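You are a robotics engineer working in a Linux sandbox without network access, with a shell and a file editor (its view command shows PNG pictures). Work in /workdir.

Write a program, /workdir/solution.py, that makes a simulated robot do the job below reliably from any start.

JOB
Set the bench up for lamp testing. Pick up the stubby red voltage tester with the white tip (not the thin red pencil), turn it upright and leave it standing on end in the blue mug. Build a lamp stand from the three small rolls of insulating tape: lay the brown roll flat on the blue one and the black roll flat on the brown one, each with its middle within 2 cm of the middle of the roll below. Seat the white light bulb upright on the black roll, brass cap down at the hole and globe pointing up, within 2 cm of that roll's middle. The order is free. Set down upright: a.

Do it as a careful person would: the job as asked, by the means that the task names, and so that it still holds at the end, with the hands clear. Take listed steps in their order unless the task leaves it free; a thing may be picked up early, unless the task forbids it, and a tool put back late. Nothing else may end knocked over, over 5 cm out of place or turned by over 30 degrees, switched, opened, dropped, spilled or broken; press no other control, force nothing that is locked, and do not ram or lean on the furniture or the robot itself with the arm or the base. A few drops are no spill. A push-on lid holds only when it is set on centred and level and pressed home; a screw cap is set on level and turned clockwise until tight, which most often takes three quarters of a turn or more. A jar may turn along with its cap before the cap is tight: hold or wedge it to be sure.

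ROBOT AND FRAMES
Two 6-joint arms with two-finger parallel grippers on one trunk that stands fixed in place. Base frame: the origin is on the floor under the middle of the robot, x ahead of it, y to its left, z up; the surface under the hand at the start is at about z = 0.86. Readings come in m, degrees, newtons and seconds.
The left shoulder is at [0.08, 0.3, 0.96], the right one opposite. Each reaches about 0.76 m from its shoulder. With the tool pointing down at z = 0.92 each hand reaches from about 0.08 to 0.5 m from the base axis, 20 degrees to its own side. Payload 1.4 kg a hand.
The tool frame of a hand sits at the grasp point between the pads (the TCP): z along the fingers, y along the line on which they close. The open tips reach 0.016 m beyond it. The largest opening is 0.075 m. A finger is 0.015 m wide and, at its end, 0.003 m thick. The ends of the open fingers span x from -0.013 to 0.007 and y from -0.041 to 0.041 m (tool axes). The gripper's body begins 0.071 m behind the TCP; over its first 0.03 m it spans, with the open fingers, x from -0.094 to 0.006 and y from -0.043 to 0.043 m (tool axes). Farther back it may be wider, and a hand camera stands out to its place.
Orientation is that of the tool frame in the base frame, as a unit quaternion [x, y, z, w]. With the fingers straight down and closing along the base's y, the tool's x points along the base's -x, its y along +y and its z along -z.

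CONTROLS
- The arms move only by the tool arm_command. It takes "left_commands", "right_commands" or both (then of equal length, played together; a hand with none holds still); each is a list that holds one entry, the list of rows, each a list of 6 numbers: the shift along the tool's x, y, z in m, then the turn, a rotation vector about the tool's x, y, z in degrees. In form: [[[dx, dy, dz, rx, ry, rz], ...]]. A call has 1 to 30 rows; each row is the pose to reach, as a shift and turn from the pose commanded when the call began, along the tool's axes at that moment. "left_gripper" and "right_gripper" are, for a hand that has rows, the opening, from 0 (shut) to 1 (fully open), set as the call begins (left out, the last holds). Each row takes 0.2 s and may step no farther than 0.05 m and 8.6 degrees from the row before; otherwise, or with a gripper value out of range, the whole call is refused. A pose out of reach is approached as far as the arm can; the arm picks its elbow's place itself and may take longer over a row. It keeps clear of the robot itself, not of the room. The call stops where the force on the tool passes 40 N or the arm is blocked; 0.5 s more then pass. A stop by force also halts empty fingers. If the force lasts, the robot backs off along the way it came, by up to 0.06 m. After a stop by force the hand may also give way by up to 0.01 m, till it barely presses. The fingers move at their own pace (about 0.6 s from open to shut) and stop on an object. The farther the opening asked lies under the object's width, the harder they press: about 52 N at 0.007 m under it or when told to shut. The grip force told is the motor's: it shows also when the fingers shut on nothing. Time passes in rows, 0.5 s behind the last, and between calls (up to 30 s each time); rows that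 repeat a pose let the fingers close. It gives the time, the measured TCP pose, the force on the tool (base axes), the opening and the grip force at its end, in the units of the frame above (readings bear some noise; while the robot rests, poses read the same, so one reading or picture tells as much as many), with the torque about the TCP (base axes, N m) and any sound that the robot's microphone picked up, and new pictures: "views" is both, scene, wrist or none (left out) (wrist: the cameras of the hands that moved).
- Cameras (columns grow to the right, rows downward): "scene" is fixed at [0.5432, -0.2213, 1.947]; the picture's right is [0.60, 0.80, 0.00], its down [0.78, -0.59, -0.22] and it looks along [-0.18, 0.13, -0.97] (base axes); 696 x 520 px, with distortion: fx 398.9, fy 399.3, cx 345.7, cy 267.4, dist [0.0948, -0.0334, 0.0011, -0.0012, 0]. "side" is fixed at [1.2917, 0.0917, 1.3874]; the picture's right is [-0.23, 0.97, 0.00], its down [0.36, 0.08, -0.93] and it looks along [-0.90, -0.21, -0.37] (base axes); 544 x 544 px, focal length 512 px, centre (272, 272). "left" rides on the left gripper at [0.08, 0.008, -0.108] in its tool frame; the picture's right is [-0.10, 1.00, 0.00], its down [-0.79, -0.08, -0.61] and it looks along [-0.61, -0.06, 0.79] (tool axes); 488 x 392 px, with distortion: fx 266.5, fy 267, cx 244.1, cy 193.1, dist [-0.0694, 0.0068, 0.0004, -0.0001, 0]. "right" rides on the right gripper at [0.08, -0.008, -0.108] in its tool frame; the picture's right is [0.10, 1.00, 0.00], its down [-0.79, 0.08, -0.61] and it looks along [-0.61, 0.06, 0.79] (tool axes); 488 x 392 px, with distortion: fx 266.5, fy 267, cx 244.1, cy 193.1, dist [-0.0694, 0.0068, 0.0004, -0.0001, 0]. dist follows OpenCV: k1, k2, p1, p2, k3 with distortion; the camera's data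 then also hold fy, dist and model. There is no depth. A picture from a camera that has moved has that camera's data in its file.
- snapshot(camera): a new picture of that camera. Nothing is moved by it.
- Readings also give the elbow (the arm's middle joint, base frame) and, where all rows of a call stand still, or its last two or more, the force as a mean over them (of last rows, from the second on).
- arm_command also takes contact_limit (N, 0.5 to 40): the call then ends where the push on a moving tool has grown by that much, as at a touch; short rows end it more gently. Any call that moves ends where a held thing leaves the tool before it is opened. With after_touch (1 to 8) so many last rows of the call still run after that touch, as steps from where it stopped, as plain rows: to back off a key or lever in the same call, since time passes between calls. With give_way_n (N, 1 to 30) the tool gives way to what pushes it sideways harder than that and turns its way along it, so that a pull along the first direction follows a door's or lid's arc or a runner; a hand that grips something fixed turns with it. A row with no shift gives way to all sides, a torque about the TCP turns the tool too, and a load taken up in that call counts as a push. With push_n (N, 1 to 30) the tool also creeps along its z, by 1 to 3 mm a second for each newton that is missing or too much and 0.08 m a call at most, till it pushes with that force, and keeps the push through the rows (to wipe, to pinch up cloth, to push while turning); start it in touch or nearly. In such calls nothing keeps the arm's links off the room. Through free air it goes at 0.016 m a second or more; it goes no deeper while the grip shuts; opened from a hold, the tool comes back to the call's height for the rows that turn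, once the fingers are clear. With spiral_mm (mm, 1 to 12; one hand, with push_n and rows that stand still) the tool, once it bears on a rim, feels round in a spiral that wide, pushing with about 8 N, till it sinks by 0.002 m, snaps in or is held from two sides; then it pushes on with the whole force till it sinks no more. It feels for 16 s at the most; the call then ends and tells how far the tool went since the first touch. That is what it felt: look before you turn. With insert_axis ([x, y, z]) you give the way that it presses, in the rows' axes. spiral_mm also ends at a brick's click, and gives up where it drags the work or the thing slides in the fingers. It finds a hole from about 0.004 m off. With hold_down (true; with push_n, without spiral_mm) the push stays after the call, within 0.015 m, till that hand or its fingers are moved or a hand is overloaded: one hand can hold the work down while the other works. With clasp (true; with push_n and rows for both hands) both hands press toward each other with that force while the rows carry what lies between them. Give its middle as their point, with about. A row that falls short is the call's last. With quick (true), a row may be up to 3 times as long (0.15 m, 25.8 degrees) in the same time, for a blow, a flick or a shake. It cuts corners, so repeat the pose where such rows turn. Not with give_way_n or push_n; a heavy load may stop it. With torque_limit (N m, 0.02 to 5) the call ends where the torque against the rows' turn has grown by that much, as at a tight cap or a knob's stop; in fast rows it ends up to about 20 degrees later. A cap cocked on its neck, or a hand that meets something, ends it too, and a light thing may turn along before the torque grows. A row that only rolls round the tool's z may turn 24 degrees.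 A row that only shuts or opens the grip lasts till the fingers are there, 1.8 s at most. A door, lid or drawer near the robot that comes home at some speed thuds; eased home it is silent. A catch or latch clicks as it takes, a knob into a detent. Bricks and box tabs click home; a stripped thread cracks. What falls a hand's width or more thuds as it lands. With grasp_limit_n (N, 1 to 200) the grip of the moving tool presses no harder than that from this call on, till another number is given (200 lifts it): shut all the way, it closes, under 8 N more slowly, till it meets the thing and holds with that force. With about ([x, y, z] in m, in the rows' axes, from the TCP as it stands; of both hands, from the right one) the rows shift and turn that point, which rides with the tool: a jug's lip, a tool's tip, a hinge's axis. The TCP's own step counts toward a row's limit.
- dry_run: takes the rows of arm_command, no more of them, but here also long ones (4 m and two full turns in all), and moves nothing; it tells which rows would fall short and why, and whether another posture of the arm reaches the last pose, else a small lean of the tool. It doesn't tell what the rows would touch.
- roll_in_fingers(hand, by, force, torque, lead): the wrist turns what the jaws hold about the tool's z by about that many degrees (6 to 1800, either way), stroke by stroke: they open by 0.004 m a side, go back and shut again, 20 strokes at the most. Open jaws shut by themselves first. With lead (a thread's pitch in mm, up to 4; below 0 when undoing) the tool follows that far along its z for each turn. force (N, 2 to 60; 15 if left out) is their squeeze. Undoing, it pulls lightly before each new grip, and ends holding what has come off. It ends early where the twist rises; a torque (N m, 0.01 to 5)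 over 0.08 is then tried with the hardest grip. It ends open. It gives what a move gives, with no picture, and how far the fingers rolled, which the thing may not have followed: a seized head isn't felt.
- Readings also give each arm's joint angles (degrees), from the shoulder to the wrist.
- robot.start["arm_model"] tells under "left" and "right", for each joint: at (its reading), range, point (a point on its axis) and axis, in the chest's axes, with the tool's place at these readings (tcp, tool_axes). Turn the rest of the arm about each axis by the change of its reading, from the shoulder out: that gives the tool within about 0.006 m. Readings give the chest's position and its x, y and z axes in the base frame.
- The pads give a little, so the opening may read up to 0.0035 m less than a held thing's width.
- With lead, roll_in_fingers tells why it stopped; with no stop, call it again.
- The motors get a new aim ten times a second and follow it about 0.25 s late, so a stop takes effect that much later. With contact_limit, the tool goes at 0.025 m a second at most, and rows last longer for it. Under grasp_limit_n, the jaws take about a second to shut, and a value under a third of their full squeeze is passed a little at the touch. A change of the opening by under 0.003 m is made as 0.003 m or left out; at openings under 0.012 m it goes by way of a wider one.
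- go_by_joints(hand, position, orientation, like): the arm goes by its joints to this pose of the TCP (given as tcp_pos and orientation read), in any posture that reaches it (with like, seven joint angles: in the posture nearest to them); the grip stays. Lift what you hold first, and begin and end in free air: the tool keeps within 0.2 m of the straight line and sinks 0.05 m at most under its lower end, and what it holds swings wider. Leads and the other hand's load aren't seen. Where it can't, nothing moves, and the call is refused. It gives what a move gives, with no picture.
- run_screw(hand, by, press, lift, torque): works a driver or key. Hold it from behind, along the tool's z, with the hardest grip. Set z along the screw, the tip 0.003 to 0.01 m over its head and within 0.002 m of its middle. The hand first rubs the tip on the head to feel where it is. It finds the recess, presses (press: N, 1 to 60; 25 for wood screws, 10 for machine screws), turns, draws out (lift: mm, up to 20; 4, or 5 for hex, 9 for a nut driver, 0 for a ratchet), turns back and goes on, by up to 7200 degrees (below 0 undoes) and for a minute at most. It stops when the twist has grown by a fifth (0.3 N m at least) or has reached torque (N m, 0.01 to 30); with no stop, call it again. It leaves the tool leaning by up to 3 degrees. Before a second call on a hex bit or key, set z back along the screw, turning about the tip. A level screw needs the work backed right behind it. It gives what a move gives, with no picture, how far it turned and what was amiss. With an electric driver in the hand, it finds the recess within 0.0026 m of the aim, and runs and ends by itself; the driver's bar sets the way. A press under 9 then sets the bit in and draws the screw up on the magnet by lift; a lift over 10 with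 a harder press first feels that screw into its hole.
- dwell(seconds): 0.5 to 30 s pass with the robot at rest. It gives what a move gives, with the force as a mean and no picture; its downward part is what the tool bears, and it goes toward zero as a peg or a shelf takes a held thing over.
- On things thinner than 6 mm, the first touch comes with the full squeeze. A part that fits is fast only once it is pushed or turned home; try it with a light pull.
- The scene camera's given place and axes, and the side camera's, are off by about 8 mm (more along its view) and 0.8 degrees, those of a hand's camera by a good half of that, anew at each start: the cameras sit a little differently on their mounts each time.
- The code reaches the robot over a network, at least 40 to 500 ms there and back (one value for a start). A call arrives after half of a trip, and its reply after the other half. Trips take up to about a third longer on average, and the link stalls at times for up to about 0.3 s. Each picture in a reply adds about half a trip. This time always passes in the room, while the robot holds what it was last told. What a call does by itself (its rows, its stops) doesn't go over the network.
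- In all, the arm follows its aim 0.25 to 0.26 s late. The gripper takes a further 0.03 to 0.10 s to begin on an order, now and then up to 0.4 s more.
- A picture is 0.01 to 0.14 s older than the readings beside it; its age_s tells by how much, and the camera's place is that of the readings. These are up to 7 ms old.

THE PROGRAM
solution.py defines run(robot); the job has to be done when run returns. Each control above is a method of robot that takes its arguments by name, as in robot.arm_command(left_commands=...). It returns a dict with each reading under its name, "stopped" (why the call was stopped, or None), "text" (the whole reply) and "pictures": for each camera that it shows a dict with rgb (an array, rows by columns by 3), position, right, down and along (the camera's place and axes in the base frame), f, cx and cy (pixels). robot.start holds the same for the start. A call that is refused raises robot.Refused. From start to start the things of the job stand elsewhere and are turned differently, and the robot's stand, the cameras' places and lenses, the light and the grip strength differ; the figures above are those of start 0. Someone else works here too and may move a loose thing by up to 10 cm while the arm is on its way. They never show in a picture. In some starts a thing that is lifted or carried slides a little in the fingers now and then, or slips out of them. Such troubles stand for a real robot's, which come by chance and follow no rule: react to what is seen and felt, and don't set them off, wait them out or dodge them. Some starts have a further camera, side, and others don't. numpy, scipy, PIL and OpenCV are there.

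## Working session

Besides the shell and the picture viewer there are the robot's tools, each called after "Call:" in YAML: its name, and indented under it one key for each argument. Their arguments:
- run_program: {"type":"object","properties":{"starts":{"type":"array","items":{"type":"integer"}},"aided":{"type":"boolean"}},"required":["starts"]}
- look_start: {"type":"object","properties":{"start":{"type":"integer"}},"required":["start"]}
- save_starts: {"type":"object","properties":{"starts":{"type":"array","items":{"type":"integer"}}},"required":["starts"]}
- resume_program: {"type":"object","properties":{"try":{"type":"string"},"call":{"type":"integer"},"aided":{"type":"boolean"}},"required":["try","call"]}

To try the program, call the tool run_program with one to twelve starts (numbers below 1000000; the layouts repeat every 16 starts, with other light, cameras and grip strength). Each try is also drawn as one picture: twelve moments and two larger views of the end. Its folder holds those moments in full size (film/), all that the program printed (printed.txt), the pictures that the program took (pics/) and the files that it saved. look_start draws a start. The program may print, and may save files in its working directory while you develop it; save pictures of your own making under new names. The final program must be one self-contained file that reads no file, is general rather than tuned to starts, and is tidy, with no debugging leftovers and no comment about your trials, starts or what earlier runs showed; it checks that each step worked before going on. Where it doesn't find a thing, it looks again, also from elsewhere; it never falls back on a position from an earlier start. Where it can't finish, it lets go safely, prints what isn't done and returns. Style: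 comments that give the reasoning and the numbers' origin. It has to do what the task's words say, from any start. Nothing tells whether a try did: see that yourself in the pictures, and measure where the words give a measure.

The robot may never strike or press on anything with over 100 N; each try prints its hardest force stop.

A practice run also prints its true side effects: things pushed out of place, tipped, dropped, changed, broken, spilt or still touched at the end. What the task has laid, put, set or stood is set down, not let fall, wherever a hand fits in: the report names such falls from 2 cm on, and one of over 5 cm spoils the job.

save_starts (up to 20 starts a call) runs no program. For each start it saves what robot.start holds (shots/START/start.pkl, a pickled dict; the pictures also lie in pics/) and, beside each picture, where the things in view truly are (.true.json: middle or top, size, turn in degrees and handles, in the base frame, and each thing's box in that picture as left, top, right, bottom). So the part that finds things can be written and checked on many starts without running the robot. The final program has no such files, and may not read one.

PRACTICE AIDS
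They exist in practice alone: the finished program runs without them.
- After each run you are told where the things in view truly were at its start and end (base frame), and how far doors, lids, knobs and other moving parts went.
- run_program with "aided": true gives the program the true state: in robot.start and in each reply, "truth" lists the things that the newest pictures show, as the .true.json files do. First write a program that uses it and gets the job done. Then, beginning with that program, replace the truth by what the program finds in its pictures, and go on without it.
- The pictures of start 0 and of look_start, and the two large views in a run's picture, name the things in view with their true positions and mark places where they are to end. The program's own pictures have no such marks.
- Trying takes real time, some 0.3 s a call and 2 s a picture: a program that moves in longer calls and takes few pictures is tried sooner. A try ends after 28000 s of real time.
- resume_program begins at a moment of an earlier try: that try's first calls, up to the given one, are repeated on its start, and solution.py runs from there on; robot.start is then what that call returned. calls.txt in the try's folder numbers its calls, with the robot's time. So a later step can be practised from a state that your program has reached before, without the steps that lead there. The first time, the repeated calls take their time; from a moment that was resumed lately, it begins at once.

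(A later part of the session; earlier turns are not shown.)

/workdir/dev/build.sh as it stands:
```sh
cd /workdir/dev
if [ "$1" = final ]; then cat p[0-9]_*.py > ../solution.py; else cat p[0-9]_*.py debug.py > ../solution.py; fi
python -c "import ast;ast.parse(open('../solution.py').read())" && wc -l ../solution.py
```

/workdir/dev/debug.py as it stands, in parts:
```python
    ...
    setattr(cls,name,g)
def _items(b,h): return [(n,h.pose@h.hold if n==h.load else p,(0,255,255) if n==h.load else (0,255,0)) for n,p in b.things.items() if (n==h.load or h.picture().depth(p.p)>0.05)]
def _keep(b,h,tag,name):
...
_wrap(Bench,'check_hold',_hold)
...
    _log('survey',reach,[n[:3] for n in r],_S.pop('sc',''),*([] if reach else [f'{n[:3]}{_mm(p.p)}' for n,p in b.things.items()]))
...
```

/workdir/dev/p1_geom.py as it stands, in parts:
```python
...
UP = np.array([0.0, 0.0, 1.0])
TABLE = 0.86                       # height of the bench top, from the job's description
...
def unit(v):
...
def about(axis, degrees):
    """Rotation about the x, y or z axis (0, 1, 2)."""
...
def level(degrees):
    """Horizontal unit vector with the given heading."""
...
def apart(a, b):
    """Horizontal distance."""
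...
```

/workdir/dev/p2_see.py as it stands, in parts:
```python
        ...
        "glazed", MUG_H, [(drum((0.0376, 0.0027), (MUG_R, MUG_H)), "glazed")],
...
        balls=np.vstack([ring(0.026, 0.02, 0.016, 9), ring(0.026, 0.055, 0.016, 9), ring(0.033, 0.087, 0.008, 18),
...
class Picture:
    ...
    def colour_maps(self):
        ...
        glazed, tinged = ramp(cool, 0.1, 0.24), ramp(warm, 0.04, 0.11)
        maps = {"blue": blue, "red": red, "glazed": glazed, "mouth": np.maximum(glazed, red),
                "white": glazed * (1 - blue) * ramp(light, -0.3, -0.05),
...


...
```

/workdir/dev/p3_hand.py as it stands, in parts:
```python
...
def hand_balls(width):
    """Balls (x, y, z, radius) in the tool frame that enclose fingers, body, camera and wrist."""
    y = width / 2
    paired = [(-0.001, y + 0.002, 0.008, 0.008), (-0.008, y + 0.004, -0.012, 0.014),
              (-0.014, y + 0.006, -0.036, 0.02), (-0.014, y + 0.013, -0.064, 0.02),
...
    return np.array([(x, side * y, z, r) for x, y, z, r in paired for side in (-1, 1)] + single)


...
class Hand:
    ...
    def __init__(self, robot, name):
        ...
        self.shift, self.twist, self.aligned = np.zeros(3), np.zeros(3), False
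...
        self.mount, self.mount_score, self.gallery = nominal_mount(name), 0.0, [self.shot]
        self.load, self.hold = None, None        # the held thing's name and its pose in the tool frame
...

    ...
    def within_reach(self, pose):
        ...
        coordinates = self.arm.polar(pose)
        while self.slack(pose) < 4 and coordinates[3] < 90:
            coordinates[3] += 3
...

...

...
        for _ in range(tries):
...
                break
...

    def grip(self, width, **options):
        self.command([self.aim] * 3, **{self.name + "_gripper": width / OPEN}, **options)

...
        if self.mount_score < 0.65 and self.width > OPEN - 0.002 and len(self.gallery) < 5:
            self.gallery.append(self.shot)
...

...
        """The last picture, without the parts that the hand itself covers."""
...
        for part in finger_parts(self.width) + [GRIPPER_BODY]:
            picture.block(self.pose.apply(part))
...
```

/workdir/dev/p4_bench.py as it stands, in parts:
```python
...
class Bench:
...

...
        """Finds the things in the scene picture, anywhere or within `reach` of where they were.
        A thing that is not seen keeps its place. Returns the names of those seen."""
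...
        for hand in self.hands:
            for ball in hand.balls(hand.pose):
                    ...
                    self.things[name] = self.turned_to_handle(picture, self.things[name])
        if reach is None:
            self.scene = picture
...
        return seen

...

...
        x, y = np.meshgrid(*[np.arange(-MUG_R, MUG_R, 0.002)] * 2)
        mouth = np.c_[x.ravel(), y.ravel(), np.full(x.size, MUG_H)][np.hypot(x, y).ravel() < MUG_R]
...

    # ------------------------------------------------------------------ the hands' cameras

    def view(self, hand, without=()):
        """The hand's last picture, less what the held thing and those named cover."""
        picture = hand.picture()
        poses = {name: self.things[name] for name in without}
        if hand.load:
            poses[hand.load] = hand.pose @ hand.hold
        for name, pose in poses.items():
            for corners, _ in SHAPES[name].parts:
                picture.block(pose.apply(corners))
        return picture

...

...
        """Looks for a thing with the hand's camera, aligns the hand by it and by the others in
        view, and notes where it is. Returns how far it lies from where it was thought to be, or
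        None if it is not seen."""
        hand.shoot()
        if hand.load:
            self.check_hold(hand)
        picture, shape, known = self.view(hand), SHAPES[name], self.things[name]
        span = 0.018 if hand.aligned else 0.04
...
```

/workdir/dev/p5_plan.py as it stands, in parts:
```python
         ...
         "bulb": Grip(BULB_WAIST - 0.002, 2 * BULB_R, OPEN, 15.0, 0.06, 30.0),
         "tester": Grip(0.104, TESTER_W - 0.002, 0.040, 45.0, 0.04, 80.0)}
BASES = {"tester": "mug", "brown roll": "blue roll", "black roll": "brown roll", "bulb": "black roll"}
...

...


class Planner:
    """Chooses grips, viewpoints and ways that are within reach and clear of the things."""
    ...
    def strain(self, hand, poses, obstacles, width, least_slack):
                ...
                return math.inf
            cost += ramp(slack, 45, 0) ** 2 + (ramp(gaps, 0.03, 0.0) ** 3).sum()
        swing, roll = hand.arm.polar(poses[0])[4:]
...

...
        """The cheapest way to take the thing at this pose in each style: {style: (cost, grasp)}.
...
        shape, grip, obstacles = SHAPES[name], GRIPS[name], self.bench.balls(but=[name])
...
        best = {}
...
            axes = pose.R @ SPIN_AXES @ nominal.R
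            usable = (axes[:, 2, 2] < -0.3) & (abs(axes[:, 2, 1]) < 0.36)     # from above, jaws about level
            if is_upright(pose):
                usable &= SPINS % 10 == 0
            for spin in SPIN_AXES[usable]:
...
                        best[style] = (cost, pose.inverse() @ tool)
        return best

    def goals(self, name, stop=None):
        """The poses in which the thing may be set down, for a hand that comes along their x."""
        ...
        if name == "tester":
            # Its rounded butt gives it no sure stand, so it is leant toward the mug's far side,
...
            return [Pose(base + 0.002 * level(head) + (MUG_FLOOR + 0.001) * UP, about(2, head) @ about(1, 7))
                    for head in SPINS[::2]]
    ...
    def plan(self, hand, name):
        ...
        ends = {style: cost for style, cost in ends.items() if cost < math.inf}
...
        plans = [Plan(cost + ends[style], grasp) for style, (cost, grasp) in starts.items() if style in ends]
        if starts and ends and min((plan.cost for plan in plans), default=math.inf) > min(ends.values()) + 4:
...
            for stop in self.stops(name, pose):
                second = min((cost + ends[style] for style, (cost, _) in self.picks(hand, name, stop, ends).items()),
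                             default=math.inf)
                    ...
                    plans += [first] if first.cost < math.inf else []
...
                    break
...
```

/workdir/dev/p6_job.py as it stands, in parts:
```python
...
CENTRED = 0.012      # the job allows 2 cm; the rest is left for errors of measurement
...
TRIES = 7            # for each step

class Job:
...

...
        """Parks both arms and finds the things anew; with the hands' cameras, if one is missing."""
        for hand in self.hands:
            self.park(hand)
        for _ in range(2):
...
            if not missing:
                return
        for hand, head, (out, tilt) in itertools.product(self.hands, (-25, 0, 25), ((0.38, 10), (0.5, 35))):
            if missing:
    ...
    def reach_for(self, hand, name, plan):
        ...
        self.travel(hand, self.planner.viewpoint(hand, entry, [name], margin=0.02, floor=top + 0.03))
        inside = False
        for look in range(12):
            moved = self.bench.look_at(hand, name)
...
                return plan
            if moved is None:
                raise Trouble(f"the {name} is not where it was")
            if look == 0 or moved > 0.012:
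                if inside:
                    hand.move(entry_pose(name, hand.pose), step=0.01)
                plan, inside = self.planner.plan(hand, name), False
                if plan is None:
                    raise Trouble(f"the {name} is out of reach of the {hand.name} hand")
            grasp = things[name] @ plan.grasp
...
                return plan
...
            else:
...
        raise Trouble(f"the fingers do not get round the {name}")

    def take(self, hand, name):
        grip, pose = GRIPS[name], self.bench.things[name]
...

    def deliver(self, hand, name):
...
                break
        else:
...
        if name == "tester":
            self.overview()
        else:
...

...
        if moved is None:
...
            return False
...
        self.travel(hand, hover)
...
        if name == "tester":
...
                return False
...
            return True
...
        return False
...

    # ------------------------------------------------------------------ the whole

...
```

```bash
cd /workdir/dev; cat > ed.py <<'E'
def sub(f,old,new,count=1):
    s=open(f).read(); assert s.count(old)>=1,(f,old); assert count!=1 or s.count(old)==1,('many',f,old); open(f,'w').write(s.replace(old,new))
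def between(f,a,b,new):
    s=open(f).read(); i=s.index(a); j=s.index(b,i) if b else len(s); open(f,'w').write(s[:i]+new+s[j:])
E
python - <<'E'
from ed import *
f='p2_see.py'
sub(f,'marks=[(drum((0.018, MUG_H))[::3], "grey")],','marks=[(drum((0.018, MUG_H))[::3], "mouth")],')
sub(f,'"grey": glazed * (1 - blue),','"mouth": np.maximum(glazed, red),')
f='p3_hand.py'
between(f,'    y = width / 2\n','    return np.array([(x, side','''    y = width / 2
    paired = [(-0.001, y + 0.002, 0.008, 0.008), (-0.008, y + 0.004, -0.012, 0.014),
              (-0.014, y + 0.006, -0.036, 0.02), (-0.014, y + 0.013, -0.064, 0.02),
              (-0.05, y + 0.013, -0.066, 0.02), (-0.025, 0.035, -0.1, 0.033), (-0.065, 0.035, -0.1, 0.033),
              (0.083, 0.012, -0.117, 0.022)]
    single = [(0.04, 0.0, -0.135, 0.025), (-0.044, 0.0, -0.16, 0.045)]
''')
between(f,'    def settle(','    def grip(','''    def settle(self, goal, height=(-0.002, 0.002), tries=4):
        """Goes slowly to the goal, then adds what is still missing to the aim, till the hand is
        within 1.2 mm along the jaws, 2.5 mm across them and in the given range of height. The
        lead is capped, so that the soft arm presses only lightly on whatever stops it early."""
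        jaws = unit(goal.R[:, 1] * [1, 1, 0])
        axes = np.array([jaws, np.cross(UP, jaws), UP])
        low, high = np.array([[-0.0012, -0.0025, height[0]], [0.0012, 0.0025, height[1]]])
        self.move(goal, step=0.007)
        for _ in range(tries):
            off = axes @ (self.pose.p - goal.p)
            off *= (off < low) | (off > high)
            if not off.any():
                break
            self.lag = np.clip(self.lag - off @ axes, -0.018, 0.018)
            self.move(goal, step=0.003)

''')
sub(f,'''    def picture(self, wood):
        """The last picture, without the parts that the hand itself covers."""
        picture = Picture(self.shot, self.pose @ self.mount, wood)
''','''    def picture(self):
        """The last picture, without the parts that the hand itself covers."""
        picture = Picture(self.shot, self.pose @ self.mount, self.wood)
        self.wood = picture.wood
''')
sub(f,'''        self.shot = robot.start["pictures"][name]
''','''        self.shot, self.wood = robot.start["pictures"][name], None
''')
sub(f,'while self.slack(pose) < 8 and','while self.slack(pose) < 4 and')
f='p4_bench.py'
sub(f,'hand.picture(self.scene.wood)','hand.picture()',2)
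between(f,'    def red_in_mug(','    # ------------------------------------------------------------------ the hands','''    def red_in_mug(self, picture):
        """Whether the tester's red shows in the mug's mouth. Even its bare end would fill 5 % of it."""
        x, y = np.meshgrid(*[np.arange(-MUG_R, MUG_R, 0.002)] * 2)
        mouth = np.c_[x.ravel(), y.ravel(), np.full(x.size, MUG_H)][np.hypot(x, y).ravel() < MUG_R]
        return picture.colours["red"][picture.pixels(picture.project(self.things["mug"].apply(mouth)))].mean() > 0.01

''')
sub(f,'''        if reach is None:
            self.scene = picture
''','''        if reach is None:
            self.scene = picture
            if "tester" not in seen and "mug" in self.things and self.red_in_mug(picture):
                self.things["tester"] = self.things["mug"].shifted(MUG_FLOOR * UP)
                seen.append("tester")
''')
between(f,'    def look_at(','        if hand.load:\n            self.check_hold','''    def look_at(self, hand, name):
        """Looks for a thing with the hand's camera, aligns the hand by it and by the others in
        view, and notes where it is. Returns how far it lies from where it was thought to be, or
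        None if it is not seen."""
        hand.shoot()
''')
sub(f,'''    def survey(self, data, reach=None):''','''    def survey(self, reach=None):''')
sub(f,'''        picture = Picture(data)
''','''        picture = Picture(self.robot.snapshot(camera="scene")["pictures"]["scene"])
''')
f='p3_hand.py'
sub(f,'''    def shoot(self, views="wrist"):
        """Takes new pictures. Those with open fingers serve to measure the camera's mount."""
        pictures = self.command([self.aim], views=views)["pictures"]
        self.shot = pictures[self.name]
''','''    def shoot(self):
        """Takes a new picture. The first ones with open fingers serve to measure the camera's mount."""
        self.shot = self.command([self.aim], views="wrist")["pictures"][self.name]
''')
sub(f,"        return pictures\n","")
f='p5_plan.py'
sub(f,'Grip(0.104, TESTER_W - 0.002, 0.044, 45.0, 0.04, 80.0)','Grip(0.104, TESTER_W - 0.002, 0.040, 45.0, 0.04, 80.0)')
between(f,'def hover_pose(','class Planner','''def opening_for(name, grasp):
    """Jaws that do not come square to the thing's axis need more room."""
    return min(OPEN, GRIPS[name].opening + 0.1 * abs(grasp.R[2, 1]))


''')
sub(f,'cost += ramp(slack, 25, 0) ** 2 +','cost += ramp(slack, 45, 0) ** 2 +')
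between(f,'    def picks(','    def goals(','''    def picks(self, hand, name, pose, styles, slews=(0,)):
        """The cheapest way to take the thing at this pose in each style: {style: (cost, grasp)}.
        The jaws may come slewed to a lying thing; they then turn it square as they shut."""
        shape, grip, obstacles = SHAPES[name], GRIPS[name], self.bench.balls(but=[name])
        floor, pivot = pose.apply(shape.corners())[:, 2].min(), pose.apply(grip.height * UP)
        best = {}
        for style, slew in itertools.product(styles, slews):
            nominal, slewed = nominal_grasp(name, style), Pose(pivot, about(2, slew)) @ Pose(-pivot) @ pose
            axes = pose.R @ SPIN_AXES @ nominal.R
            usable = (axes[:, 2, 2] < -0.3) & (abs(axes[:, 2, 1]) < 0.36)     # from above, jaws about level
            if is_upright(pose):
                usable &= SPINS % 10 == 0
            for spin in SPIN_AXES[usable]:
                tool = slewed @ Pose(np.zeros(3), spin) @ nominal
                opening = opening_for(name, pose.inverse() @ tool)
                lift = max(0.0, floor + 0.003 - tool.apply(np.vstack(finger_parts(opening)))[:, 2].min())
                tool = tool.shifted(lift * UP)       # the tips stay 3 mm above what the thing rests on
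                if lift < 0.010:
                    cost = (self.strain(hand, [tool, entry_pose(name, tool)], obstacles, opening, 6) + (lift / 0.005) ** 2
                            + (tool.R[2, 1] / 0.25) ** 2 + (slew / 20) ** 2 + ((style[0] - grip.lean) / 50) ** 2)
                    if cost < best.get(style, [math.inf])[0]:
                        best[style] = (cost, pose.inverse() @ tool)
        return best

''')
sub(f,'''            # Its rounded butt gives it no sure stand, so it is leant toward the mug's far side,
            # where it then has only a few millimetres to tip before it rests on the rim.
            return [Pose(base + 0.006 * level(head) + (MUG_FLOOR + 0.001) * UP,''','''            # Its rounded butt gives it no sure stand, so it is leant toward the mug's far side,
            # where it then has only a centimetre to tip before it rests on the rim.
            return [Pose(base + 0.002 * level(head) + (MUG_FLOOR + 0.001) * UP,''')
sub(f,'''        starts = self.picks(hand, name, pose, STYLES)
''','''        starts = self.picks(hand, name, pose, STYLES, (0,) if is_upright(pose) else (0, -15, 15, -30, 30))
''')
sub(f,'''            for stop in self.stops(name, pose):
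''','''            enough = len(plans) + 25
            for stop in self.stops(name, pose):
''')
sub(f,"if len(plans) > 40:","if len(plans) >= enough:")
f='p6_job.py'
between(f,'    def overview(','        for hand, head, (out','''    def overview(self):
        """Parks both arms and finds the things anew; with the hands' cameras, if one is missing."""
        for hand in self.hands:
            self.park(hand)
        for _ in range(2):
            seen = self.bench.survey()
            missing = [name for name in SHAPES if name not in seen
                       and (name not in self.bench.things or not self.bench.above(name))]
            if not missing:
                return
''')
between(f,'        inside = False\n','    def take(','''        inside = False
        for look in range(12):
            moved = self.bench.look_at(hand, name)
            if moved is None and inside:       # the fingers hide too much of it; their width will tell
                return plan
            if moved is None:
                raise Trouble(f"the {name} is not where it was")
            if look == 0 or moved > 0.012:
                if inside:
                    hand.move(entry_pose(name, hand.pose), step=0.01)
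                plan, inside = self.planner.plan(hand, name), False
                if plan is None:
                    raise Trouble(f"the {name} is out of reach of the {hand.name} hand")
            grasp = things[name] @ plan.grasp
            entry = entry_pose(name, grasp)
            miss = (hand.pose.inverse() @ (grasp if inside else entry)).p
            leeway = 0.0003 * look             # friction may never let it come quite to the spot
            if inside and np.linalg.norm(miss) < 0.0035 + leeway:
                return plan
            if inside or (np.linalg.norm(miss) < 0.015 and abs(miss[1]) < 0.002 + leeway):
                if abs(hand.width - opening_for(name, plan.grasp)) > 0.003:
                    hand.grip(opening_for(name, plan.grasp))
                hand.settle(grasp)
                inside = True
            else:
                if np.linalg.norm(miss) > 0.02:
                    self.travel(hand, entry)
                hand.settle(entry, height=(-0.005, 0.008))
        raise Trouble(f"the fingers do not get round the {name}")

''')
sub(f,'''        self.bench.survey(hand.shoot("both")["scene"], reach=0.14)
        self.bench.check_hold(hand)
''','''        hand.shoot()
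        self.bench.check_hold(hand)
        self.bench.survey(reach=0.14)
''')
between(f,'    def deliver(','    # ------------------------------------------------------------------ the whole','''    def deliver(self, hand, name):
        """Carries the thing to its goal, sets it down there and checks the result."""
        for _ in range(5):
            if self.bring_over(hand, name):
                break
        else:
            raise Trouble(f"the {BASES[name]} is not found, or keeps moving")
        self.set_down(hand, name, self.placing(hand, name))
        if name == "tester":
            self.overview()
        else:
            self.travel(hand, self.planner.viewpoint(hand, hand.pose, [name, BASES[name]]))
            self.bench.inspect(hand, name, BASES[name])

    def bring_over(self, hand, name):
        """Brings the load to 2 cm above its goal. False if the goal turns out to be elsewhere."""
        bench, base = self.bench, BASES[name]
        rim = (MUG_H - MUG_FLOOR) * UP if name == "tester" else np.zeros(3)
        self.travel(hand, self.planner.viewpoint(hand, self.placing(hand, name).shifted(HOVER + rim), [base], 0.005))
        moved = bench.look_at(hand, base)
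        if moved is None:
            bench.survey(reach=0.2)
        if moved is None or moved > 0.03:
            return False
        tool, place = self.placing(hand, name), bench.things[base].p
        hover = hand.within_reach(tool.shifted(HOVER + rim))
        self.travel(hand, hover)
        hand.settle(hover, height=(-0.008, 0.008), tries=2)
        if name == "tester":
            # Over the rim only the scene camera sees the mug; the hand's does so again further down.
            bench.survey(reach=0.14)
            if apart(place, bench.things[base].p) > 0.012:
                return False
            hand.settle(tool.shifted(HOVER), height=(-0.008, 0.008), tries=2)
        moved = bench.look_at(hand, base)
        if moved is None:                      # hidden by the load, or gone?
            bench.survey(reach=0.14)
        if apart(place, bench.things[base].p) < 0.015:
            return True
        hand.move(hover, step=0.01)
        return False

    def lay_down(self, hand, name, stop):
        hover = hand.within_reach(self.placing(hand, name, stop).shifted(HOVER))
        self.travel(hand, hover)
        hand.settle(hover, height=(-0.008, 0.008), tries=1)
        hand.shoot()
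        self.bench.check_hold(hand)
        self.set_down(hand, name, self.placing(hand, name, stop))
        self.bench.things[name] = self.bench.at_rest(name, self.bench.things[name])

    def set_down(self, hand, name, tool):
        """Lowers the load till it bears, lets go and backs out. The arm is so soft (about 0.4 N a
        millimetre) that aiming a few millimetres too deep presses with no more than 2 or 3 N."""
        hand.settle(tool.shifted(HOVER / 2), height=(-0.006, 0.008), tries=2)
        hand.settle(tool.shifted(-0.004 * UP), height=(-1.0, 0.005), tries=2)
        self.bench.things[name] = tool @ hand.hold
        hand.load = None
        hand.grip(min(OPEN, hand.width + 0.025))
        hand.move(entry_pose(name, tool).shifted(0.005 * UP), step=0.008)

''')
sub(f,'''TRIES = 7 ''','''HOVER = 0.02 * UP    # how high a load is held over its goal for the last look
TRIES = 7 ''')
sub(f,'''            if hand.load:
                try:
''','''            if hand.load:
                try:
                    rise = 0.11 if hand.load == "tester" and self.planner.lowest(hand, hand.pose) < TABLE + MUG_H \\
                        and apart(hand.pose.p, self.bench.things["mug"].p) < 0.08 else 0.02
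                    hand.move(hand.within_reach(hand.pose.shifted(rise * UP)), step=0.01)
''')
f='debug.py'
sub(f,'h.picture(None)','h.picture()'); sub(f,'def _surv(r,b,data,reach=None):','def _surv(r,b,reach=None):')
E
sh build.sh; time python t_plan.py 0 1 2 3 5 6 9 11 14 15 | cut -c1-330
```

```text
1474 ../solution.py
0 tes c6.4 [5,-2,19]>[88,6,-0] gap10 | bro c0.7 [35,-1,1]>[35,-2,3] gap23 | bla c0.7 [35,-1,2]>[35,-2,3] gap23 | bul c0.3 [55,3,-2]>[55,-3,2] gap51
1 tes c3.7 [0,-0,-32]>[83,-6,1] gap13 | bro c0.9 [40,-2,3]>[39,9,-11] gap21 | bla c0.8 [40,2,-2]>[39,9,-11] gap22 | bul c0.4 [60,3,-2]>[60,3,-2] gap27
2 tes c5.9 [24,-34,-120]>[46,-1,-20] gap15 | bro c1.1 [45,1,-1]>[44,10,-10] gap21 | bla c1.1 [45,-0,0]>[44,10,-10] gap22 | bul c1.0 [65,-1,1]>[65,4,-2] gap28
3 tes c8.8 [20,-1,3]>[11,-17,56] gap65 skew-0 STOP(0.51,0.14,-80) 4s | tes c4.8 [4,3,58]>[83,-3,0] gap13 | bro c0.7 [30,-0,1]>[30,-1,2] gap23 | bla c0.7 [30,-0,0]>[30,-1,2] gap23 | bul c0.3 [55,-3,2]>[55,-2,1] gap68
5 tes c5.7 [8,6,52]>[83,0,-0] gap13 | bro c0.8 [35,-3,4]>[35,2,-3] gap23 | bla c0.8 [40,2,-3]>[40,2,-3] gap22 | bul c0.1 [45,-2,2]>[45,3,-3] gap70
6 tes c7.6 [19,-8,22]>[12,-16,52] gap65 skew-0 STOP(0.51,0.28,-60) 1s | tes c3.8 [-0,-0,54]>[83,9,-1] gap13 | bro c0.7 [30,2,-3]>[30,-4,6] gap23 | bla c0.8 [30,-2,3]>[30,-4,6] gap23 | bul c0.4 [60,-3,2]>[60,2,-1] gap67
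9 tes c6.6 [14,6,-24]>[6,14,-65] gap60 skew0 STOP(0.46,0.14,-140) 3s | tes c3.1 [3,15,100]>[69,2,-17] gap10 | bro c0.7 [25,0,-1]>[25,-1,1] gap24 | bla c0.7 [25,0,-1]>[25,-1,1] gap24 | bul c0.0 [35,1,-1]>[35,-1,1] gap71
11 tes c5.1 [44,10,-10]>[29,-45,-129] gap11 | bro c0.7 [30,2,-4]>[30,-2,3] gap23 | bla c0.7 [30,1,-1]>[30,-2,3] gap23 | bul c0.2 [50,-2,2]>[50,-3,2] gap69
14 tes c4.0 [11,-28,-113]>[54,1,-19] gap13 | bro c0.7 [25,1,-2]>[25,1,-1] gap24 | bla c0.8 [25,-1,2]>[25,1,-1] gap24 | bul c0.4 [55,-2,2]>[55,1,-1] gap68
15 tes c5.9 [-0,-5,4]>[83,7,-1] gap13 | bro c2.2 [40,2,-2]>[40,-3,3] gap4 | bla c1.3 [45,-3,3]>[44,-10,10] gap18 | bul c0.2 [50,-0,0]>[50,-3,3] gap69
real	0m52.596s
user	0m52.573s
sys	0m0.140s
```

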